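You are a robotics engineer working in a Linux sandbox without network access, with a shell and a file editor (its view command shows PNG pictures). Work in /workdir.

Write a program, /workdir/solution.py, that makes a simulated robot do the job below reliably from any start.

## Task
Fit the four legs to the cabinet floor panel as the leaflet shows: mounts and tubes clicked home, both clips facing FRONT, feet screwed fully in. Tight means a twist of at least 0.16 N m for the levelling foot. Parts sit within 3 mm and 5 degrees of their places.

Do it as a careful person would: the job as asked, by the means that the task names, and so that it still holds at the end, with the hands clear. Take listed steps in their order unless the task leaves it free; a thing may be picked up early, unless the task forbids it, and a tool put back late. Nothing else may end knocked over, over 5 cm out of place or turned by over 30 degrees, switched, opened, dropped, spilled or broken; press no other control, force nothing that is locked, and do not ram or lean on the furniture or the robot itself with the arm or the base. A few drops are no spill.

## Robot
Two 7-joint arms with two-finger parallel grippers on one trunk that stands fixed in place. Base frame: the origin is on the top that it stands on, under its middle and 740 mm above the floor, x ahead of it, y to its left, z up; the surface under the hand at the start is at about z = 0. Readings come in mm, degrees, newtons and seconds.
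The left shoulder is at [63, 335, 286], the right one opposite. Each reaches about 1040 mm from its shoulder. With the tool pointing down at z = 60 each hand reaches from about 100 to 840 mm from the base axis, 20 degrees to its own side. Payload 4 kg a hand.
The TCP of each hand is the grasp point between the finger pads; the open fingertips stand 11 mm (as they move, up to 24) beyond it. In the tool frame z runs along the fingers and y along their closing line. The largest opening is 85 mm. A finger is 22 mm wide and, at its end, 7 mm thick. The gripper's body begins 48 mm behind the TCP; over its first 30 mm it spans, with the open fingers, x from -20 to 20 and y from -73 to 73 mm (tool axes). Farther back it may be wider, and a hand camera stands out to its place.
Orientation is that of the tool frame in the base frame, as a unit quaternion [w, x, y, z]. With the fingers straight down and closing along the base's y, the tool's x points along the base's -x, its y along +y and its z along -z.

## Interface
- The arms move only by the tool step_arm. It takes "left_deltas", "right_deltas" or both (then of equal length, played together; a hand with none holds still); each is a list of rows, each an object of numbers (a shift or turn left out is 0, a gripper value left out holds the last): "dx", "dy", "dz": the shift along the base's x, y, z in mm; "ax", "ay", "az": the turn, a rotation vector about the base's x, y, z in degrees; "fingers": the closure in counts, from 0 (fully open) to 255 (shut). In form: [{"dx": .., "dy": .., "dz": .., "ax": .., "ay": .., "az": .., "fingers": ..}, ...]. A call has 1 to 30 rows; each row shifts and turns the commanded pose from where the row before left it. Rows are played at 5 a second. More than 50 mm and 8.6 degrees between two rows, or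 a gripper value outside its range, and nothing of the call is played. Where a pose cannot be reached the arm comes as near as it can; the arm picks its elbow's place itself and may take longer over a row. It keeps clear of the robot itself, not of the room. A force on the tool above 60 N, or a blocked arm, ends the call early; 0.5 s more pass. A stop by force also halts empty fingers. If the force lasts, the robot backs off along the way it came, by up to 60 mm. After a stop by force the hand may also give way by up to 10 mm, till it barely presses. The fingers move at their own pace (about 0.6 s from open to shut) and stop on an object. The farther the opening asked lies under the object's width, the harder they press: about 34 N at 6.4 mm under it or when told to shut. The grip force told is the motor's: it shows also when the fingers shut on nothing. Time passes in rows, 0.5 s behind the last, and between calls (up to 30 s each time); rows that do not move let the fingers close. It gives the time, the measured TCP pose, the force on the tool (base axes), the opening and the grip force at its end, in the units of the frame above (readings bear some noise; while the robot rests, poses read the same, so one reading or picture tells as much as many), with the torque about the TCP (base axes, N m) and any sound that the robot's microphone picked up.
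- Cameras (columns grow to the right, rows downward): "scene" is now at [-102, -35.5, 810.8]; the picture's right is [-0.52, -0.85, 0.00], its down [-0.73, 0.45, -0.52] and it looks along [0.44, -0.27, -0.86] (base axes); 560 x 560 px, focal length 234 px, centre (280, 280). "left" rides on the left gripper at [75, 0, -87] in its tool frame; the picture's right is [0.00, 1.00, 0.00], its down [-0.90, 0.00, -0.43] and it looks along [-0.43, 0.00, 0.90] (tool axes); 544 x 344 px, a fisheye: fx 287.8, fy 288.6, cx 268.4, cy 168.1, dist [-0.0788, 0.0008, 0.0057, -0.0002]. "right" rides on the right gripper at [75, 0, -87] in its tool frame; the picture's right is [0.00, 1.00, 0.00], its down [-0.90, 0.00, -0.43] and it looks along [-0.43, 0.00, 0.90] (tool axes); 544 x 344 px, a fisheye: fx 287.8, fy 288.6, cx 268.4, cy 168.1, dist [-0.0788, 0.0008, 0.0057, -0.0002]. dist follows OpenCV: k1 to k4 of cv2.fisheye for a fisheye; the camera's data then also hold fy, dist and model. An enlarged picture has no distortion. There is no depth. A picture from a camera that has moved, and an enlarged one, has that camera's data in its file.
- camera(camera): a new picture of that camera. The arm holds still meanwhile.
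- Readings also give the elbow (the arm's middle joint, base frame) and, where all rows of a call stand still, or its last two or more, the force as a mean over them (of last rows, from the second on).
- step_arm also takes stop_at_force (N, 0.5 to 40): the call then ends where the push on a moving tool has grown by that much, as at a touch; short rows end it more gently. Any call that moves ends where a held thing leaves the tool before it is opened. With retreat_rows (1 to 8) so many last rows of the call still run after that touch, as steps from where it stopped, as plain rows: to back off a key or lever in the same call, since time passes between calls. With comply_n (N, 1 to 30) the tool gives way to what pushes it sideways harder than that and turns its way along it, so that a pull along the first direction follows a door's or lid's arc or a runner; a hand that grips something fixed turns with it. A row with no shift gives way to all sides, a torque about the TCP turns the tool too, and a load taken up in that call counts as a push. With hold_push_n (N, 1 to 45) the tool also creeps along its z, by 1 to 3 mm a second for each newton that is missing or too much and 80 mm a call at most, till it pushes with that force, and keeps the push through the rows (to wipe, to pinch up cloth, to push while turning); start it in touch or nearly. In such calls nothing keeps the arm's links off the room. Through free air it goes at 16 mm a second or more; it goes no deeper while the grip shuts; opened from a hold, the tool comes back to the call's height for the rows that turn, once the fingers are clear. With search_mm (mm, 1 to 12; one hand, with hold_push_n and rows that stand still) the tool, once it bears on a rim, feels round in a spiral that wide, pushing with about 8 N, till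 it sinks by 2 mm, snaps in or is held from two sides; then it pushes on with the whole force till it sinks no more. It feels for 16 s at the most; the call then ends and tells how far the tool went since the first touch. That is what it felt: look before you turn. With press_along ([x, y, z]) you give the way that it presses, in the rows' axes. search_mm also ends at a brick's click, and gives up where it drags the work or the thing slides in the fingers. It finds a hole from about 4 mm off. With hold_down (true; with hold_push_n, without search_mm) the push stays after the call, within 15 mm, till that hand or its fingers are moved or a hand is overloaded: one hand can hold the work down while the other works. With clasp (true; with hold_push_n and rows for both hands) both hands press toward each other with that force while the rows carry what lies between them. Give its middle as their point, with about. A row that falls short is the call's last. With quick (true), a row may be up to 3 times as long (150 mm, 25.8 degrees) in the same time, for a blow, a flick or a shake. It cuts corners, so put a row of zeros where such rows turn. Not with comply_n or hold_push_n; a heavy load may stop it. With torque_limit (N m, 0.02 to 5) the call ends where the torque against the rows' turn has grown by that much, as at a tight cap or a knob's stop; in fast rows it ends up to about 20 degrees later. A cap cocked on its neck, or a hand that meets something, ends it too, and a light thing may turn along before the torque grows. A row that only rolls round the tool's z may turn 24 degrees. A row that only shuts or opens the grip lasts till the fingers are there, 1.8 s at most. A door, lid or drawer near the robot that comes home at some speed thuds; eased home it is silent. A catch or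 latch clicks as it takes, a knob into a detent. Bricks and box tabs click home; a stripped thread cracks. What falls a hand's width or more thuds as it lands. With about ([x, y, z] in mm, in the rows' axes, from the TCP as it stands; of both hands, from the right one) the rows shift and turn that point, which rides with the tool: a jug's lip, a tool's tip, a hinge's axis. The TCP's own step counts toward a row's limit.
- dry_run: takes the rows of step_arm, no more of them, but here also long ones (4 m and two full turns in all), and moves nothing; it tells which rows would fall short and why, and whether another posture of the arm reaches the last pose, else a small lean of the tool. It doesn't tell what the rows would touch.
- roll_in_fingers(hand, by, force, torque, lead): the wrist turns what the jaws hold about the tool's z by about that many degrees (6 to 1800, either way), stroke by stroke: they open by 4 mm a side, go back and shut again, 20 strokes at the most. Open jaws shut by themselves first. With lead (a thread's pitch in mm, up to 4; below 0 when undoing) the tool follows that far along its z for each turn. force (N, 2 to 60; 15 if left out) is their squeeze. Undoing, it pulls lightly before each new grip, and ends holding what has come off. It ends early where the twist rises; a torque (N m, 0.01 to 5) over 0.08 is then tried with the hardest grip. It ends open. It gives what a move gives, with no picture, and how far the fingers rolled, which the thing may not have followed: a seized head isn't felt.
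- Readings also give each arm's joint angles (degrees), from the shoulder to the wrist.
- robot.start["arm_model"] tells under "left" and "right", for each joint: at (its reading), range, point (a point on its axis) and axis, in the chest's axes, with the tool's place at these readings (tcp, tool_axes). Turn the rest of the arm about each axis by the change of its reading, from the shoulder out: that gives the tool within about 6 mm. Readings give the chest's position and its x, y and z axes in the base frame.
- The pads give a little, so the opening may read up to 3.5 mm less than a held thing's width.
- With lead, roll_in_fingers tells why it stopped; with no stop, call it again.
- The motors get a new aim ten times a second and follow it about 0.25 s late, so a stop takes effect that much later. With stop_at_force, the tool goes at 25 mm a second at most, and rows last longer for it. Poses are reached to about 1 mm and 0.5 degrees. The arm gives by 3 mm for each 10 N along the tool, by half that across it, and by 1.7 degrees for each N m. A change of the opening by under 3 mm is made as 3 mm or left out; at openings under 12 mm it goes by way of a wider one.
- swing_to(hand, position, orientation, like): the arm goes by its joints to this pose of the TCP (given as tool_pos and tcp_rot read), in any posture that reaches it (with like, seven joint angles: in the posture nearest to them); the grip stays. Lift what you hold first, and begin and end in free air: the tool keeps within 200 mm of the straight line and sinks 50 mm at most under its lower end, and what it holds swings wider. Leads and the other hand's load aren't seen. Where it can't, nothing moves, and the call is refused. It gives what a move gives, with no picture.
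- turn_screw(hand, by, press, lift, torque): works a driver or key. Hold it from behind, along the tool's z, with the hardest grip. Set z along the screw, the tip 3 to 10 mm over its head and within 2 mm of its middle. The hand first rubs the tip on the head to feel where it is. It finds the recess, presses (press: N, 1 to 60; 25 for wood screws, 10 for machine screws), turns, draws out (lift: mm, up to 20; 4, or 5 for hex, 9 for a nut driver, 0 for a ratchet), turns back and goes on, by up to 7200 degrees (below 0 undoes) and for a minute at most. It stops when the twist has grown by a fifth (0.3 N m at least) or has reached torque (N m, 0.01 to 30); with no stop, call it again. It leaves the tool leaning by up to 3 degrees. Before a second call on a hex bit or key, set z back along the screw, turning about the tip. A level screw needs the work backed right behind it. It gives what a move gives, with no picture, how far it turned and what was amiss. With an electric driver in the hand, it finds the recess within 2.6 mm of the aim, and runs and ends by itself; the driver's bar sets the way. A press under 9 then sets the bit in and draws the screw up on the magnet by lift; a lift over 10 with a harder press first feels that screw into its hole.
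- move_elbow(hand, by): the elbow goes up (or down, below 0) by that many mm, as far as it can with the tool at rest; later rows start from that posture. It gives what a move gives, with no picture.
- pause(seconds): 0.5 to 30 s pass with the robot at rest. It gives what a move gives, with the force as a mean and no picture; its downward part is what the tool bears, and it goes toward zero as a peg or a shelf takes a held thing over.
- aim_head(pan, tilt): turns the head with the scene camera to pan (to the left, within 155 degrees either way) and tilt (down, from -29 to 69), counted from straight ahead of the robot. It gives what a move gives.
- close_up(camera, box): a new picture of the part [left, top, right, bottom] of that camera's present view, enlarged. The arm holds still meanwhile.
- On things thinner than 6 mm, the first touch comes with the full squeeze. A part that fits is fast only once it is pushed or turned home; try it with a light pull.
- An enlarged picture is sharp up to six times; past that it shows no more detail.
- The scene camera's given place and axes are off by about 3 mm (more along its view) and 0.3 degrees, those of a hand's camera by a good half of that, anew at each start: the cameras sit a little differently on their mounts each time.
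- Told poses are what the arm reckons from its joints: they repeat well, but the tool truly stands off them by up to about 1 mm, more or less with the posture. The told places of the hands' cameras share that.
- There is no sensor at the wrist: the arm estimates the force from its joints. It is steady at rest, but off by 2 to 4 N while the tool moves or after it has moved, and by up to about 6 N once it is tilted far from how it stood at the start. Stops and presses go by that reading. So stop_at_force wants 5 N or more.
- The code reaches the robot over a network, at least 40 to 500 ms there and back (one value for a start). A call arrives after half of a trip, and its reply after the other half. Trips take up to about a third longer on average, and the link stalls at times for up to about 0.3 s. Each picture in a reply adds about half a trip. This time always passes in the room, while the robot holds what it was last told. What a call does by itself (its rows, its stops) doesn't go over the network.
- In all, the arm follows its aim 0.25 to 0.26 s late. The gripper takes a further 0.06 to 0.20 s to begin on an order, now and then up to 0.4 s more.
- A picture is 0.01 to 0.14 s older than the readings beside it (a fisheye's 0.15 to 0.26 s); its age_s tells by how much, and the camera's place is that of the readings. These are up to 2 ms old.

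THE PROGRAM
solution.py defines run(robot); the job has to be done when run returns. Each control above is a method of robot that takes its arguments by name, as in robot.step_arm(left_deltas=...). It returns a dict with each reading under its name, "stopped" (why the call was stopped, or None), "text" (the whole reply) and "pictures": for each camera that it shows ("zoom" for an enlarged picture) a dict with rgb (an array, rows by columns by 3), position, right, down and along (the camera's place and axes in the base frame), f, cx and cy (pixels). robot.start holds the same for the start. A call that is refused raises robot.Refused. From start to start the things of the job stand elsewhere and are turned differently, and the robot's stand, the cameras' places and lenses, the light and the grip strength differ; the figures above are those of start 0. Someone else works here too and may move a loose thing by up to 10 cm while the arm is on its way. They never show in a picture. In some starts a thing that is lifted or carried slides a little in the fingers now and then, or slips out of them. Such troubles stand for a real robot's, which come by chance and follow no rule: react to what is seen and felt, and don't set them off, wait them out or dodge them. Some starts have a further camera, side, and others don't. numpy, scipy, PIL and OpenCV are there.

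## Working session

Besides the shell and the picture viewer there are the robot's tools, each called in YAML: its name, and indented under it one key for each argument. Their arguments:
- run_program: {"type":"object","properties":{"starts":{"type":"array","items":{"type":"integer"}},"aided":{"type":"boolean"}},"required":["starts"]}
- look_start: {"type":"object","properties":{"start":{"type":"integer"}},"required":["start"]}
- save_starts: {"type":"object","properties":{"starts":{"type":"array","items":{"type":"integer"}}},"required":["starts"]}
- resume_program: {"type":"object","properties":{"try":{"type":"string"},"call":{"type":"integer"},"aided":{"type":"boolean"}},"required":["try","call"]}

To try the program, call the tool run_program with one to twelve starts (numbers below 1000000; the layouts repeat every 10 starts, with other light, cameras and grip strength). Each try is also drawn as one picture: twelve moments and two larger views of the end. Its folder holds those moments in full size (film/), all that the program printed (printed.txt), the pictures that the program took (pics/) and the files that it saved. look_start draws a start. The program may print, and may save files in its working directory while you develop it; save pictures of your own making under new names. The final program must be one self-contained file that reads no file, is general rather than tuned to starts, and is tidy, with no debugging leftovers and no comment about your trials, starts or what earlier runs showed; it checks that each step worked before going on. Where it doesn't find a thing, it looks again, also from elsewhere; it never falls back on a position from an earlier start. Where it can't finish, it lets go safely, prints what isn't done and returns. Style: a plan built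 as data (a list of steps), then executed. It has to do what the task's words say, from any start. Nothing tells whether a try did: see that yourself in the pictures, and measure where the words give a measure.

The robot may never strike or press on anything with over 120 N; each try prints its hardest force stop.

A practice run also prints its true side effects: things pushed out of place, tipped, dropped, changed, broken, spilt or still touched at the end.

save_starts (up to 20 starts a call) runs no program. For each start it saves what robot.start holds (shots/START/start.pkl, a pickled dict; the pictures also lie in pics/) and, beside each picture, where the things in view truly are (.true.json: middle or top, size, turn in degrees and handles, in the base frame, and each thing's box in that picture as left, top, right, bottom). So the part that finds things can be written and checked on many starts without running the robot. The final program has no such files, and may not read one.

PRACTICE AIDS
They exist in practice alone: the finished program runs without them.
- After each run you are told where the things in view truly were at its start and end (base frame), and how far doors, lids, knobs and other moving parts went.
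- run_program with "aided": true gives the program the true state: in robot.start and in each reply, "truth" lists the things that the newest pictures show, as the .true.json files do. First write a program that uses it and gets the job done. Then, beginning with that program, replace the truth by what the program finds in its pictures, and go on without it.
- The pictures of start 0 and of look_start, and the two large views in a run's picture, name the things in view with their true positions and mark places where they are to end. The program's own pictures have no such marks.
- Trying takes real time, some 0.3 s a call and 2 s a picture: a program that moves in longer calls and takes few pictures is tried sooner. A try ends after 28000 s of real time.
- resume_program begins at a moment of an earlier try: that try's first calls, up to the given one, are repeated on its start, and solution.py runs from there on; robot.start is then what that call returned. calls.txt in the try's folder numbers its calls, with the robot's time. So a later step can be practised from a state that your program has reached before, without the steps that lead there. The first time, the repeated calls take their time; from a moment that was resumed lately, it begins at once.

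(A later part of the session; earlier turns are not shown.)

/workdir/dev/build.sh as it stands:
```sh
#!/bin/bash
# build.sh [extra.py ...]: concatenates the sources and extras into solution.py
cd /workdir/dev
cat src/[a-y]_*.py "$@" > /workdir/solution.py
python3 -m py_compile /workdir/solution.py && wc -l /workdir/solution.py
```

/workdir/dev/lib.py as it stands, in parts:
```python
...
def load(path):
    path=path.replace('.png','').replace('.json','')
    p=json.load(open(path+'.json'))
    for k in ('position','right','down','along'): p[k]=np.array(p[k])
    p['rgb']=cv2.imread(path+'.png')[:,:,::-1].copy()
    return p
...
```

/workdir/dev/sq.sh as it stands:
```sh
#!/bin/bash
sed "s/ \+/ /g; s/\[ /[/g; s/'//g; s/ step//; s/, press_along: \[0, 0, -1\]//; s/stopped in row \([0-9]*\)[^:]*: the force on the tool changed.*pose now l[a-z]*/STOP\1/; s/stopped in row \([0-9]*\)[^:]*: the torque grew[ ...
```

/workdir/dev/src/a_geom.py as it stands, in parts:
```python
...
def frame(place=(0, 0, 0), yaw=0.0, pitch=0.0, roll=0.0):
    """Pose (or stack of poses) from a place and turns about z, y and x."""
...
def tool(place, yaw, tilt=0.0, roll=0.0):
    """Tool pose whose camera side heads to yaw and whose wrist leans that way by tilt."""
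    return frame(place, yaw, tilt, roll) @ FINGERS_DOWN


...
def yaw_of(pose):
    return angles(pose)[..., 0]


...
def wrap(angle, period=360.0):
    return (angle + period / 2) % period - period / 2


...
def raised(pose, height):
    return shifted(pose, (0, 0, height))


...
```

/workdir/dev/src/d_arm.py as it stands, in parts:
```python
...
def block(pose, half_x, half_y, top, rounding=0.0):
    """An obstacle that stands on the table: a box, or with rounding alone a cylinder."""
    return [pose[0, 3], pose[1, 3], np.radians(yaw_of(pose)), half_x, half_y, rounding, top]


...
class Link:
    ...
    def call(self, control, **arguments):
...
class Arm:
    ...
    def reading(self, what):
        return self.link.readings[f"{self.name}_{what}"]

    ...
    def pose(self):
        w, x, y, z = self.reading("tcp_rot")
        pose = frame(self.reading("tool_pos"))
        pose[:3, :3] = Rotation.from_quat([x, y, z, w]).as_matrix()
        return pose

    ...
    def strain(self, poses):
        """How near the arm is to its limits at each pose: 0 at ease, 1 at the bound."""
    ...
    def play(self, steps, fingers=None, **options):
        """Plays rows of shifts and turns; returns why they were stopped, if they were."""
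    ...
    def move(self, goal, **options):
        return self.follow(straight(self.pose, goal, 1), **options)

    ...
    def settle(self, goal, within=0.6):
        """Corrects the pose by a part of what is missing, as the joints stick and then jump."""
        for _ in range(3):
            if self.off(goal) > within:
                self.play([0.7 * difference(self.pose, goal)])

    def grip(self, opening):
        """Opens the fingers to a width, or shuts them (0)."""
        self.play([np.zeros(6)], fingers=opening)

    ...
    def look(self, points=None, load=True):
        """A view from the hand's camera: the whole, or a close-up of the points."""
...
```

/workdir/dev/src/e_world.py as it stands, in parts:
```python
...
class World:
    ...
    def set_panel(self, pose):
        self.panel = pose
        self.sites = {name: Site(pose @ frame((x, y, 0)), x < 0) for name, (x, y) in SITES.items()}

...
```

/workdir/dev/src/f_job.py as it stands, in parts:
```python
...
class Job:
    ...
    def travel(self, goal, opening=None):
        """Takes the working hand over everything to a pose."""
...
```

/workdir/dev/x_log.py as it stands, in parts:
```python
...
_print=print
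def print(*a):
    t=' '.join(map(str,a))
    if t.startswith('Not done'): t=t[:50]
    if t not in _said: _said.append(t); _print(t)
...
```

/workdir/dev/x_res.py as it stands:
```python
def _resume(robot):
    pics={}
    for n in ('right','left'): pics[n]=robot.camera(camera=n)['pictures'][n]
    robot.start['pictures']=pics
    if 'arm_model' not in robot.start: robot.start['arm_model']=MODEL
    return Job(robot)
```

resume_program:
  try: "runs/016_start16"
  call: 422
  aided: true

```text
start 16: the program crashed; ended at 1587 s after 270 calls; force stops 0; side effects: none; picture: runs/026_start16/film.png
truly, at the start (base frame, mm): toe kick clip middle [469.0, 60.0, 14.0], turned -80.0 degrees; toe kick clip middle [498.0, 155.0, 14.0], turned -118.0 degrees; leg mount middle [357.0, 103.0, 28.0], turned 19.0 degrees; leg tube middle [495.0, -390.0, 55.0], turned -88.0 degrees; levelling foot middle [548.0, -471.0, 22.0], turned 100.0 degrees; leg mount middle [331.0, 178.0, 28.0], turned 19.0 degrees; leg tube middle [415.0, -393.0, 55.0], turned -88.0 degrees; levelling foot middle [418.0, -473.0, 30.0], turned -88.0 degrees; leg mount middle [249.0, 65.0, 28.0], turned 19.0 degrees; leg tube middle [335.0, -396.0, 55.0], turned -88.0 degrees; levelling foot middle [338.0, -476.0, 30.0], turned -88.0 degrees; leg mount middle [223.0, 141.0, 28.0], turned 19.0 degrees; leg tube middle [255.0, -399.0, 55.0], turned -88.0 degrees; levelling foot middle [77.0, -453.0, 22.0], turned 134.0 degrees; leaflet middle [650.0, -187.0, 133.0], turned -90.0 degrees; drilled block middle [377.0, -435.0, 15.0], turned -88.0 degrees
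truly, at the end (base frame, mm): toe kick clip middle [292.0, -84.0, 62.0], turned -88.0 degrees; toe kick clip middle [291.0, -274.0, 62.0], turned -89.0 degrees; leg mount middle [296.0, -274.0, 28.0], turned 89.0 degrees; leg tube middle [456.0, -274.0, 73.0], turned -90.0 degrees; levelling foot middle [456.0, -274.0, 122.0], turned 125.0 degrees; leg mount middle [296.0, -84.0, 28.0], turned -90.0 degrees; leg tube middle [456.0, -84.0, 73.0], turned -90.0 degrees; levelling foot middle [456.0, -84.0, 122.0], turned -86.0 degrees; leg mount middle [456.0, -84.0, 28.0], turned -90.0 degrees; leg tube middle [296.0, -84.0, 73.0], turned 0.0 degrees; levelling foot middle [296.0, -84.0, 123.0], turned -15.0 degrees; leg mount middle [456.0, -274.0, 28.0], turned -90.0 degrees; leg tube middle [296.0, -274.0, 73.0], turned 1.0 degrees; levelling foot middle [296.0, -274.0, 121.0], turned 124.0 degrees; cabinet floor panel middle [371.0, -179.0, 10.0], turned -90.0 degrees; drilled block middle [377.0, -435.0, 15.0], turned -88.0 degrees
20 {'hold_push_n': 12} 28|(4,11) 28|(3,12) 28|(2,12) 28|(4,13) 28|(3,12) 28|(3,12) 28|(3,14) 28|(5,13) 28|(2,12) 28|(4,12) 28|(3,14) 28|(2,12) 28|(4,14) 28|(5,14) 28|(3,12)
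8 {} 28|(1,9) 28|(3,-1) 28|(0,0) 28|(0,0) 28|(1,4) 28|(0,0) 28|(0,0) 28|(0,0) 28|(1,3) 28|(0,0) 28|(0,3) 28|(0,0) 28|(0,-0) 28|(0,0) 28|(0,1)
8 {'hold_push_n': 12} 28|(1,12) 28|(2,12) 28|(3,11) 28|(5,12) 28|(2,11) 28|(3,12) 28|(3,12) 28|(4,13) 28|(1,12) 28|(2,13) 28|(4,12) 28|(3,13) 28|(3,12) 28|(3,13) 28|(3,12)
Traceback (most recent call last):
  File "solution.py", line 697, in call
    reply = getattr(self.robot, control)(**arguments)
Refused: row 1 steps farther than a row can; nothing moved

During handling of the above exception, another exception occurred:

Traceback (most recent call last):
  File "solution.py", line 1495, in run
    else: out+=[roll(-240,150.7),roll(240,153.4)]
                ~~~~^^^^^^^^^^^^
  File "solution.py", line 1491, in roll
    a.settle(at(z,20)); r=job.link.call('roll_in_fingers',hand='right',by=by,force=8,lead=4*np.sign(by)); a.grip(68); return '%d%s(%d)'%(tr(),snd(),tr('foot'))
    ~~~~~~~~^^^^^^^^^^
  File "solution.py", line 824, in settle
    self.play([0.7 * difference(self.pose, goal)])
    ~~~~~~~~~^^^^^^^^^^^^^^^^^^^^^^^^^^^^^^^^^^^^^
  File "solution.py", line 790, in play
    reply = self.link.call("step_arm", **{f"{self.name}_deltas": rows[first:first + 30]}, **options)
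  File "solution.py", line 1402, in _c
    r=_call(self,control,**kw); self.n+=1
  File "solution.py", line 699, in call
    raise Trouble(f"{control} was refused: {refusal}")
<run_path>.Trouble: step_arm was refused: row 1 steps farther than a row can; nothing moved
```

```bash
cd /workdir/dev; cat > x_e3.py <<'E'
def run(robot):
    job=_resume(robot); a=job.arm
    def snd():
        s=''.join(s[7] for s in job.link.sounds); job.link.sounds.clear(); return s
    job.world.set_panel(frame((374.3,-179,19))); job.world.hazards=lambda:[block(frame(),2000,2000,160)]
    T=lambda:a.reading('torque')[2]
    for c,modes in (((454.3,-274),'tg'),((294.3,-84),'gt'),((454.3,-84),'')):
        def at(z,yaw=-20): return tool(c+(z,),yaw)
        def tr(w='ount',k=None): return [int(t[k] if k else t['centre'][2]) for t in job.link.readings['truth'] if t['name'].endswith(w) and abs(t['centre'][1]-c[1])<9 and abs(t['centre'][0]-c[0])<9][0]
        job.travel(at(200),68); a.look(); a.move(at(148),mm=10); a.settle(at(148)); a.grip(0)
        a.play(np.zeros((3,6)),hold_push_n=6); o=['%.2f'%T()]; base=T(); y0=tr('foot','yaw')
        for k in range(70):
            a.play([(0,0,0,0,0,-0.7),np.zeros(6),np.zeros(6)]); o.append('%.2f'%T())
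            if T()-base>0.42: break
        l=T(); a.grip(68); a.play(np.zeros((3,6)))
        _print(len(o),*o[:4],'..',*o[4:-6:4],'..',*o[-6:],'net %.2f'%(l-T()),snd(),'foot',tr('foot'),tr('foot','yaw')-y0,'tube',tr('tube','yaw'))
        a.move(at(200),mm=10)
        for m in modes:
            if m=='t': a.grip(0); a.move(at(170),mm=10)
            else: a.grip(68); a.move(at(148),mm=10); a.settle(at(148)); a.grip(0)
            p=a.pose; o=[]
            for f in (12,20,26,31,36,42):
                a.play(np.zeros((4,6)),hold_push_n=f,press_along=[0,0,-1]); s=snd(); o.append('%d:%.1f/%s%s'%(f,p[2,3]-a.pose[2,3],tr(),s))
                if 's' in s: break
            a.play(np.zeros((3,6)),hold_push_n=2,press_along=[0,0,-1])
            if m=='g': a.grip(68)
            a.move(at(200),mm=10); _print(c,m,*o,snd(),tr('foot'))
            if 's' in s: break
E
./build.sh x_log.py x_model.py x_res.py x_e3.py; grep -B4 -m1 'TROUBLE' ../runs/016_start19/log.txt | ./sq.sh 260;  grep -B4 -m1 'fell short' ../runs/016_start15/log.txt | ./sq.sh 260
```

```text
1499 /workdir/solution.py
 132.5 PICK mount 
 132.5 choose left [131.8 -220.8 19. 174.3 -0. -0. ] grasp [15. -14. 0.] 
 136.1 #65 r 13 [58.6 -629.6 329.9 -90. 0.1 0.2] F [-0.9 0.6 -0.5] T [-0.01, -0.18, 0.16] w 62.3 
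 143.1 #66 l 30 [444.7 -263.6 181.7 47.3 0.1 -0.3] F [1. 2.5 1.3] T [-0.18, 0.23, -0.22] w 85.0 
 143.1 calibrate TROUBLE_arm was refused: row 1 steps farther than a row can; nothing moved 
 521.9 #280 move r 0 {hand: right, by: 118.89808373843596} [383.1 -32.3 210.4 -47.2 -0. 0. ] F [0.4 -0.1 0.9] T [-0.14, 0.04, -0.05] w 51.6 tube(406,-35,73)-90/0 foot(384,-33,182)163/1 ount(406,-35,28)-90/0
 522.9 #281 r 1 [384. -32. 210.1 -47.6 -0. 0. ] F [0.2 0.1 0.5] T [-0.17, 0.11, 0.0] w 51.6 tube(406,-35,73)-90/0 foot(385,-32,182)163/1 ount(406,-35,28)-90/0
 523.8 #282 r 1 [384.5 -30.9 210.4 -47.6 -0. 0. ] F [-0.4 -0.5 1.2] T [-0.07, -0.03, -0.16] w 51.6 tube(406,-35,73)-90/0 foot(385,-31,182)163/1 ount(406,-35,28)-90/0
 524.8 #283 r 1 [384.8 -30.1 209.9 -47.6 -0. 0. ] F [0.3 0. 1.6] T [-0.14, 0.05, -0.03] w 51.6 tube(406,-35,73)-90/0 foot(386,-30,182)163/1 ount(406,-35,28)-90/0
 524.8 insert TROUBLE the right hand fell short of its goal 
```

resume_program:
  try: "runs/016_start11"
  call: 417
  aided: true

```text
start 11: the program ran to its end; ended at 1228 s after 288 calls; force stops 0; side effects: none; picture: runs/027_start11/film.png
truly, at the start (base frame, mm): toe kick clip middle [443.0, 50.0, 14.0], turned -88.0 degrees; toe kick clip middle [567.0, 95.0, 14.0], turned -99.0 degrees; leg mount middle [338.0, 97.0, 28.0], turned 32.0 degrees; leg tube middle [479.0, -389.0, 55.0], turned -85.0 degrees; levelling foot middle [568.0, -456.0, 22.0], turned 107.0 degrees; leg mount middle [296.0, 165.0, 28.0], turned 32.0 degrees; leg tube middle [399.0, -397.0, 55.0], turned -85.0 degrees; levelling foot middle [407.0, -476.0, 30.0], turned -85.0 degrees; leg mount middle [241.0, 37.0, 28.0], turned 32.0 degrees; leg tube middle [320.0, -404.0, 55.0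], turned -85.0 degrees; levelling foot middle [327.0, -484.0, 30.0], turned -85.0 degrees; leg mount middle [199.0, 106.0, 28.0], turned 32.0 degrees; leg tube middle [240.0, -412.0, 55.0], turned -85.0 degrees; levelling foot middle [124.0, -470.0, 22.0], turned 44.0 degrees; leaflet middle [654.0, -180.0, 133.0], turned -90.0 degrees; drilled block middle [363.0, -440.0, 15.0], turned -85.0 degrees
truly, at the end (base frame, mm): toe kick clip middle [291.0, -84.0, 62.0], turned -88.0 degrees; toe kick clip middle [290.0, -274.0, 62.0], turned -94.0 degrees; leg mount middle [295.0, -274.0, 28.0], turned -90.0 degrees; leg tube middle [295.0, -84.0, 73.0], turned 0.0 degrees; levelling foot middle [455.0, -84.0, 119.0], turned -176.0 degrees; leg mount middle [454.0, -274.0, 28.0], turned -90.0 degrees; leg tube middle [455.0, -84.0, 73.0], turned -91.0 degrees; levelling foot middle [295.0, -84.0, 119.0], turned 27.0 degrees; leg mount middle [455.0, -84.0, 28.0], turned -91.0 degrees; leg tube middle [454.0, -274.0, 73.0], turned -90.0 degrees; levelling foot middle [454.0, -274.0, 120.0], turned 43.0 degrees; leg mount middle [295.0, -84.0, 28.0], turned -90.0 degrees; leg tube middle [295.0, -274.0, 73.0], turned 0.0 degrees; levelling foot middle [295.0, -274.0, 120.0], turned -111.0 degrees; cabinet floor panel middle [370.0, -179.0, 10.0], turned -90.0 degrees; leaflet middle [654.0, -180.0, 133.0], turned -90.0 degrees
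71 0.17 0.14 0.16 0.15 .. 0.07 0.20 0.09 0.08 0.23 0.03 0.15 0.17 0.12 0.22 0.12 0.15 0.08 0.07 0.08 0.11 .. 0.19 0.17 0.06 -0.03 0.10 0.08 net 0.03  foot 121 -48 tube -91
(454.3, -274) t 12:3.0/29 20:3.3/29 26:3.5/29 31:4.2/28 36:4.2/28 42:4.2/28  120
(454.3, -274) g 12:0.0/28 20:0.0/28 26:0.2/28 31:0.2/28 36:0.2/28 42:9.2/28  120
71 0.09 0.13 0.14 0.10 .. 0.12 0.15 0.07 0.08 0.04 0.04 0.00 0.12 0.19 0.05 0.05 0.02 0.11 0.02 0.02 0.06 .. 0.16 0.06 0.04 -0.07 -0.01 -0.04 net -0.05  foot 120 -49 tube -1
(294.3, -84) g 12:0.4/29 20:1.1/29 26:1.5/29 31:1.6/29 36:5.0/29 42:14.9/29  120
(294.3, -84) t 12:3.9/29 20:4.3/29 26:4.4/29 31:4.5/29 36:5.5/28 42:5.5/28  119
71 0.06 0.07 0.03 0.05 .. 0.01 0.04 0.05 0.02 0.11 0.12 0.01 0.12 0.06 0.01 0.11 0.05 0.01 0.18 0.11 0.03 .. 0.05 0.12 0.18 0.12 0.13 0.17 net 0.04  foot 119 -49 tube -91
```

```bash
cd /workdir/dev; python3 - <<'E'
s=open('x_e3.py').read()
s=s.replace("""        for k in range(70):""","""        def mean(n=4): return np.mean([(a.play([np.zeros(6)]),T())[1] for _ in range(n)])
        base=mean(); h0=yaw_of(a.pose)
        for k in range(4):
            st=a.play([(0,0,0,0,0,-1.5)]*29+[np.zeros(6)],torque_limit=0.3,hold_push_n=6)
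            if st: break
        o=['stop after %.0f base %.2f then %.2f'%(wrap(h0-yaw_of(a.pose)),base,mean())]; h0=yaw_of(a.pose)
        for k in range(25):""").replace("o.append('%.2f'%T())\n            if T()-base>0.42","o.append('%.1f:%.2f'%(wrap(h0-yaw_of(a.pose)),T()-base))\n            if T()-base>0.45").replace("l=T(); a.grip(68); a.play(np.zeros((3,6)))","l=mean(); a.grip(68)").replace("(l-T())","(l-mean())").replace("_print(len(o),*o[:4],'..',*o[4:-6:4],'..',*o[-6:],","_print(*o,").replace("at(200),68","at(200,90),68").replace("at(148)","at(148,90)")
open('x_e3.py','w').write(s)
E
./build.sh x_log.py x_model.py x_res.py x_e3.py
```

```text
1505 /workdir/solution.py
```

resume_program:
  try: "runs/016_start11"
  call: 417
  aided: true

```text
start 11: the program ran to its end; ended at 1061 s after 132 calls; force stops 0; side effects: none; picture: runs/028_start11/film.png
truly, at the start (base frame, mm): toe kick clip middle [443.0, 50.0, 14.0], turned -88.0 degrees; toe kick clip middle [567.0, 95.0, 14.0], turned -99.0 degrees; leg mount middle [338.0, 97.0, 28.0], turned 32.0 degrees; leg tube middle [479.0, -389.0, 55.0], turned -85.0 degrees; levelling foot middle [568.0, -456.0, 22.0], turned 107.0 degrees; leg mount middle [296.0, 165.0, 28.0], turned 32.0 degrees; leg tube middle [399.0, -397.0, 55.0], turned -85.0 degrees; levelling foot middle [407.0, -476.0, 30.0], turned -85.0 degrees; leg mount middle [241.0, 37.0, 28.0], turned 32.0 degrees; leg tube middle [320.0, -404.0, 55.0], turned -85.0 degrees; levelling foot middle [327.0, -484.0, 30.0], turned -85.0 degrees; leg mount middle [199.0, 106.0, 28.0], turned 32.0 degrees; leg tube middle [240.0, -412.0, 55.0], turned -85.0 degrees; levelling foot middle [124.0, -470.0, 22.0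], turned 44.0 degrees; leaflet middle [654.0, -180.0, 133.0], turned -90.0 degrees; drilled block middle [363.0, -440.0, 15.0], turned -85.0 degrees
truly, at the end (base frame, mm): toe kick clip middle [290.0, -84.0, 62.0], turned -88.0 degrees; toe kick clip middle [290.0, -274.0, 62.0], turned -94.0 degrees; leg mount middle [295.0, -274.0, 28.0], turned -90.0 degrees; leg tube middle [295.0, -84.0, 73.0], turned -2.0 degrees; levelling foot middle [455.0, -84.0, 119.0], turned 150.0 degrees; leg mount middle [455.0, -274.0, 28.0], turned -91.0 degrees; leg tube middle [455.0, -84.0, 73.0], turned -93.0 degrees; levelling foot middle [295.0, -84.0, 118.0], turned -11.0 degrees; leg mount middle [455.0, -84.0, 28.0], turned -91.0 degrees; leg tube middle [455.0, -274.0, 73.0], turned -93.0 degrees; levelling foot middle [455.0, -274.0, 118.0], turned -57.0 degrees; leg mount middle [295.0, -84.0, 28.0], turned -91.0 degrees; leg tube middle [295.0, -274.0, 73.0], turned 0.0 degrees; levelling foot middle [295.0, -274.0, 120.0], turned -111.0 degrees; cabinet floor panel middle [370.0, -179.0, 10.0], turned -90.0 degrees; leaflet middle [654.0, -180.0, 133.0], turned -90.0 degrees
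stop after 149 base 0.12 then 0.30 0.4:0.41 1.0:0.60 net 0.54  foot 120 -148 tube -93
(454.3, -274) t 12:3.7/29 20:4.3/29 26:4.9/28 31:4.9/28 36:4.9/28 42:4.9/28  118
(454.3, -274) g 12:0.1/28 20:0.1/28 26:0.1/28 31:0.1/28 36:-0.3/28 42:6.5/28  118
stop after 89 base 0.04 then 0.23 0.2:0.43 0.6:0.50 net 0.51  foot 120 -88 tube -3
(294.3, -84) g 12:0.2/29 20:0.9/29 26:1.0/29 31:1.6/29 36:4.4/29 42:14.8/28  118
(294.3, -84) t 12:5.1/28 20:5.2/28 26:5.2/28 31:5.2/28 36:5.3/28 42:5.3/28  118
stop after 84 base 0.04 then 0.33 0.3:0.45 net 0.43  foot 119 277 tube -93
```

```bash
cd /workdir/dev; cat > x_e3.py <<'E'
def run(robot):
    job=_resume(robot); a=job.arm
    def snd():
        s=''.join(s[7] for s in job.link.sounds); job.link.sounds.clear(); return s
    job.world.set_panel(frame((374.3,-179,19))); job.world.hazards=lambda:[block(frame(),2000,2000,160)]
    for c,yaw in (((294.3,-84),50),((454.3,-274),70)):
        def tr(w='ount',k=None): return [int(t[k] if k else t['centre'][2]) for t in job.link.readings['truth'] if t['name'].endswith(w) and abs(t['centre'][1]-c[1])<9 and abs(t['centre'][0]-c[0])<9][0]
        g=tool(c+(95,),yaw,-60)@frame((0,0,-8)); back=g@frame((0,0,-60))
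        _print(a.strain(g))
        job.travel(raised(back,90),56); a.move(back,mm=15); a.look(); a.move(g,mm=6,stop_at_force=8); a.settle(g); a.grip(0); p=a.pose; o=[a.width,snd(),tr()]
        for f in (12,20,26,31,36):
            a.play(np.zeros((4,6)),hold_push_n=f,press_along=[0,0,-1]); s=snd(); o.append('%d:%.1f/%s%s%s'%(f,p[2,3]-a.pose[2,3],tr(),np.round(a.reading('ft_force')),s))
            if 's' in s or p[2,3]-a.pose[2,3]>8: break
        a.play(np.zeros((3,6)),hold_push_n=2,press_along=[0,0,-1]); a.grip(56); a.move(a.pose@frame((0,0,-60)),mm=10); a.move(raised(a.pose,90))
        _print(c,*o,snd(),tr())
E
./build.sh x_log.py x_model.py x_res.py x_e3.py
```

```text
1486 /workdir/solution.py
```

resume_program:
  try: "runs/016_start11"
  call: 417
  aided: true

```text
start 11: the program crashed; ended at 841 s after 6 calls; force stops 0; side effects: none; picture: runs/029_start11/film.png
truly, at the start (base frame, mm): toe kick clip middle [443.0, 50.0, 14.0], turned -88.0 degrees; toe kick clip middle [567.0, 95.0, 14.0], turned -99.0 degrees; leg mount middle [338.0, 97.0, 28.0], turned 32.0 degrees; leg tube middle [479.0, -389.0, 55.0], turned -85.0 degrees; levelling foot middle [568.0, -456.0, 22.0], turned 107.0 degrees; leg mount middle [296.0, 165.0, 28.0], turned 32.0 degrees; leg tube middle [399.0, -397.0, 55.0], turned -85.0 degrees; levelling foot middle [407.0, -476.0, 30.0], turned -85.0 degrees; leg mount middle [241.0, 37.0, 28.0], turned 32.0 degrees; leg tube middle [320.0, -404.0, 55.0], turned -85.0 degrees; levelling foot middle [327.0, -484.0, 30.0], turned -85.0 degrees; leg mount middle [199.0, 106.0, 28.0], turned 32.0 degrees; leg tube middle [240.0, -412.0, 55.0], turned -85.0 degrees; levelling foot middle [124.0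, -470.0, 22.0], turned 44.0 degrees; leaflet middle [654.0, -180.0, 133.0], turned -90.0 degrees; drilled block middle [363.0, -440.0, 15.0], turned -85.0 degrees
truly, at the end (base frame, mm): toe kick clip middle [290.0, -84.0, 63.0], turned -88.0 degrees; toe kick clip middle [290.0, -274.0, 62.0], turned -94.0 degrees; leg mount middle [294.0, -274.0, 28.0], turned -90.0 degrees; leg tube middle [294.0, -84.0, 74.0], turned 0.0 degrees; levelling foot middle [454.0, -84.0, 120.0], turned -127.0 degrees; leg mount middle [454.0, -274.0, 29.0], turned -90.0 degrees; leg tube middle [454.0, -84.0, 73.0], turned -91.0 degrees; levelling foot middle [294.0, -84.0, 121.0], turned 76.0 degrees; leg mount middle [454.0, -84.0, 28.0], turned -91.0 degrees; leg tube middle [454.0, -274.0, 74.0], turned -90.0 degrees; levelling foot middle [454.0, -274.0, 121.0], turned 91.0 degrees; leg mount middle [294.0, -84.0, 29.0], turned -90.0 degrees; leg tube middle [294.0, -274.0, 73.0], turned 0.0 degrees; levelling foot middle [294.0, -274.0, 120.0], turned -111.0 degrees; cabinet floor panel middle [369.0, -179.0, 10.0], turned -90.0 degrees; drilled board middle [268.0, 101.0, 10.0], turned -58.0 degrees
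3.652290724241972
Traceback (most recent call last):
  File "solution.py", line 697, in call
    reply = getattr(self.robot, control)(**arguments)
Refused: row 1 steps farther than a row can; nothing moved

During handling of the above exception, another exception occurred:

Traceback (most recent call last):
  File "solution.py", line 1481, in run
    job.travel(raised(back,90),56); a.move(back,mm=15); a.look(); a.move(g,mm=6,stop_at_force=8); a.settle(g); a.grip(0); p=a.pose; o=[a.width,snd(),tr()]
    ~~~~~~~~~~^^^^^^^^^^^^^^^^^^^^
  File "solution.py", line 1005, in travel
    arm.settle(goal, 1.5)
    ~~~~~~~~~~^^^^^^^^^^^
  File "solution.py", line 824, in settle
    self.play([0.7 * difference(self.pose, goal)])
    ~~~~~~~~~^^^^^^^^^^^^^^^^^^^^^^^^^^^^^^^^^^^^^
  File "solution.py", line 790, in play
    reply = self.link.call("step_arm", **{f"{self.name}_deltas": rows[first:first + 30]}, **options)
  File "solution.py", line 1402, in _c
    r=_call(self,control,**kw); self.n+=1
  File "solution.py", line 699, in call
    raise Trouble(f"{control} was refused: {refusal}")
<run_path>.Trouble: step_arm was refused: row 1 steps farther than a row can; nothing moved
```

```bash
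cd /workdir/dev; grep -B7 -m1 'fell short' ../runs/016_start15/log.txt | head -4 | ./sq.sh 130; sed -n '279,281p' ../runs/016_start15/calls.txt | cut -c1-300; python3 -c "
import pickle,numpy as np
s=pickle.load(open('/workdir/shots/0/start.pkl','rb')); m=s['arm_model']['right']
for k in m: print(k,np.round(m[k],1).tolist())"; cat > x_e4.py <<'E'
def run(robot):
    _print(robot.start['text'][:900])
    job=_resume(robot); a=job.arm
    r=job.link.call('step_arm',right_deltas=[dict(dx=8,dy=10),dict(dx=0)]); _print(r['text'][:700])
E
./build.sh x_log.py x_model.py x_res.py x_e4.py
```

```text
 515.6 L foot [0.2 -0.1 -13.4 -90.1 0. -0.6] s 0.89 n 150
 515.6 INSERT 
 520.8 #279 r 18 [383.2 -32.2 210. -47.2 0.1 -0. ] F [0. 0.2 2.2] T [-0.11, 0.04, -0.01] w 51.6 tube(406,-35,73)-90/0 foot(384,-32
 521.9 #280 move r 0 {hand: right, by: 118.89808373843596} [383.1 -32.3 210.4 -47.2 -0. 0. ] F [0.4 -0.1 0.9] T [-0.14, 0.04, -0.0
279 520.8 s step_arm
280 521.9 s move_elbow
281 522.9 s step_arm
at [-22.7, 22.2, 24.3, 75.7, -9.0, 84.0, -133.7]
range [[-175.0, 175.0], [-126.0, 126.0], [-175.0, 175.0], [2.0, 145.0], [-175.0, 175.0], [-117.0, 117.0], [-175.0, 175.0]]
point [[60.0, -330.0, -128.3], [57.9, -335.0, 0.0], [128.9, -371.5, 194.8], [206.8, -397.8, 388.5], [354.4, -543.3, 365.7], [427.3, -619.4, 354.6], [427.4, -619.2, 187.1]]
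axis [[0.0, 0.0, 1.0], [0.4, 0.9, 0.0], [-0.3, 0.1, -0.9], [0.7, 0.7, -0.2], [-0.7, 0.7, 0.1], [0.7, 0.7, 0.0], [-0.0, -0.0, 1.0]]
1475 /workdir/solution.pyTraceback (most recent call last):
  File "<string>", line 4, in <module>
    for k in m: print(k,np.round(m[k],1).tolist())
                        ~~~~~~~~^^^^^^^^
    return _wrapfunc(a, 'round', decimals=decimals, out=out)
    return _wrapit(obj, method, *args, **kwds)
    result = getattr(arr, method)(*args, **kwds)
numpy._core._exceptions._UFuncOutputCastingError: Cannot cast ufunc 'multiply' output from dtype('float64') to dtype('bool') with casting rule 'same_kind'
```

resume_program:
  try: "runs/016_start15"
  call: 280

```text
start 15: the program ran to its end; ended at 524 s after 3 calls; force stops 0; side effects: cl foot is still touched; picture: runs/030_start15/film.png
truly, at the start (base frame, mm): toe kick clip middle [456.0, 72.0, 14.0], turned -113.0 degrees; toe kick clip middle [383.0, 143.0, 14.0], turned -86.0 degrees; leg mount middle [229.0, 88.0, 28.0], turned 1.0 degrees; leg tube middle [453.0, -359.0, 55.0], turned -91.0 degrees; levelling foot middle [575.0, -415.0, 22.0], turned 121.0 degrees; leg mount middle [228.0, 168.0, 28.0], turned 1.0 degrees; leg tube middle [373.0, -358.0, 55.0], turned -91.0 degrees; levelling foot middle [373.0, -480.0, 22.0], turned -106.0 degrees; leg mount middle [115.0, 87.0, 28.0], turned 1.0 degrees; leg tube middle [293.0, -356.0, 55.0], turned -91.0 degrees; levelling foot middle [138.0, -186.0, 22.0], turned 87.0 degrees; leg mount middle [114.0, 167.0, 28.0], turned 1.0 degrees; leg tube middle [213.0, -355.0, 55.0], turned -91.0 degrees; levelling foot middle [74.0, -455.0, 22.0], turned 129.0 degrees; cabinet floor panel middle [320.0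, -130.0, 10.0], turned -90.0 degrees; leaflet middle [604.0, -130.0, 133.0], turned -90.0 degrees
truly, at the end (base frame, mm): toe kick clip middle [241.0, -225.0, 62.0], turned -88.0 degrees; toe kick clip middle [240.0, -35.0, 62.0], turned -88.0 degrees; leg mount middle [246.0, -225.0, 28.0], turned 90.0 degrees; leg tube middle [406.0, -35.0, 73.0], turned -90.0 degrees; levelling foot middle [386.0, -32.0, 182.0], turned 163.0 degrees; leg mount middle [246.0, -35.0, 28.0], turned -90.0 degrees; leg tube middle [246.0, -35.0, 73.0], turned 0.0 degrees; levelling foot middle [373.0, -480.0, 22.0], turned -106.0 degrees; leg mount middle [406.0, -35.0, 28.0], turned -90.0 degrees; leg tube middle [406.0, -225.0, 73.0], turned -90.0 degrees; levelling foot middle [138.0, -186.0, 22.0], turned 87.0 degrees; leg mount middle [406.0, -225.0, 28.0], turned -90.0 degrees; leg tube middle [246.0, -225.0, 73.0], turned -90.0 degrees; levelling foot middle [74.0, -455.0, 22.0], turned 129.0 degrees; cabinet floor panel middle [321.0, -130.0, 10.0], turned -90.0 degrees; leaflet middle [604.0, -130.0, 133.0], turned -90.0 degrees
clock: 521.9
left_tool_pos: [271.6, 541.9, 329.9]
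left_tcp_rot: [-0.002, 0.925, 0.38, 0.004]
left_ft_force: [3.0, -1.1, -1.4]
left_torque: [0.24, 0.38, 0.02]
left_width: 54.5
left_finger_force: 0.1
left_joint angles: [4.5, -3.8, 47.2, 104.9, 2.9, 77.2, -2.7]
left_elbow: [38.0, 339.0, 706.1]
right_tool_pos: [383.1, -32.4, 210.6]
right_tcp_rot: [0.0, 0.916, -0.4, 0.0]
right_ft_force: [0.4, -0.1, 0.9]
right_torque: [-0.14, 0.04, -0.05]
right_width: 51.6
right_finger_force: 32.3
right_joint angles: [175.3, -50.4, 94.1, 97.7, 50.9, 82.0, -135.8]
right_elbow: [380.1, -343.9, 559.0]
right hand out of reach, approached as far as the arm can: row 1
chest position: [0.0, 0.0, 285.7]
chest axes: [[1.0, 0.0, 0.0], [0.0, 1.0, 0.0], [0.0, 0.0, 1.0]]
head pan, tilt: [-20.5, 62.7]
clock: 523.6
left_tool_pos: [271.6, 541.9, 329.9]
left_tcp_rot: [-0.002, 0.925, 0.38, 0.004]
left_ft_force: [3.0, -1.1, -1.5]
left_torque: [0.25, 0.38, 0.01]
left_width: 54.5
left_finger_force: 0.0
left_joint angles: [4.5, -3.8, 47.2, 104.9, 2.9, 77.2, -2.7]
left_elbow: [38.0, 339.0, 706.1]
right_tool_pos: [385.1, -31.4, 210.7]
right_tcp_rot: [0.001, 0.915, -0.404, 0.0]
right_ft_force: [0.5, 2.0, 1.7]
right_torque: [-0.36, 0.01, -0.01]
right_width: 51.6
right_finger_force: 32.9
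right_joint angles: [175.4, -50.5, 94.4, 97.2, 50.9, 82.1, -135.9]
right_elbow: [380.0, -342.9, 559.0]
right hand out of reach, approached as far as the arm can: row 1 (row 1: joint 1 at its end (1 is at the shoulder)
```

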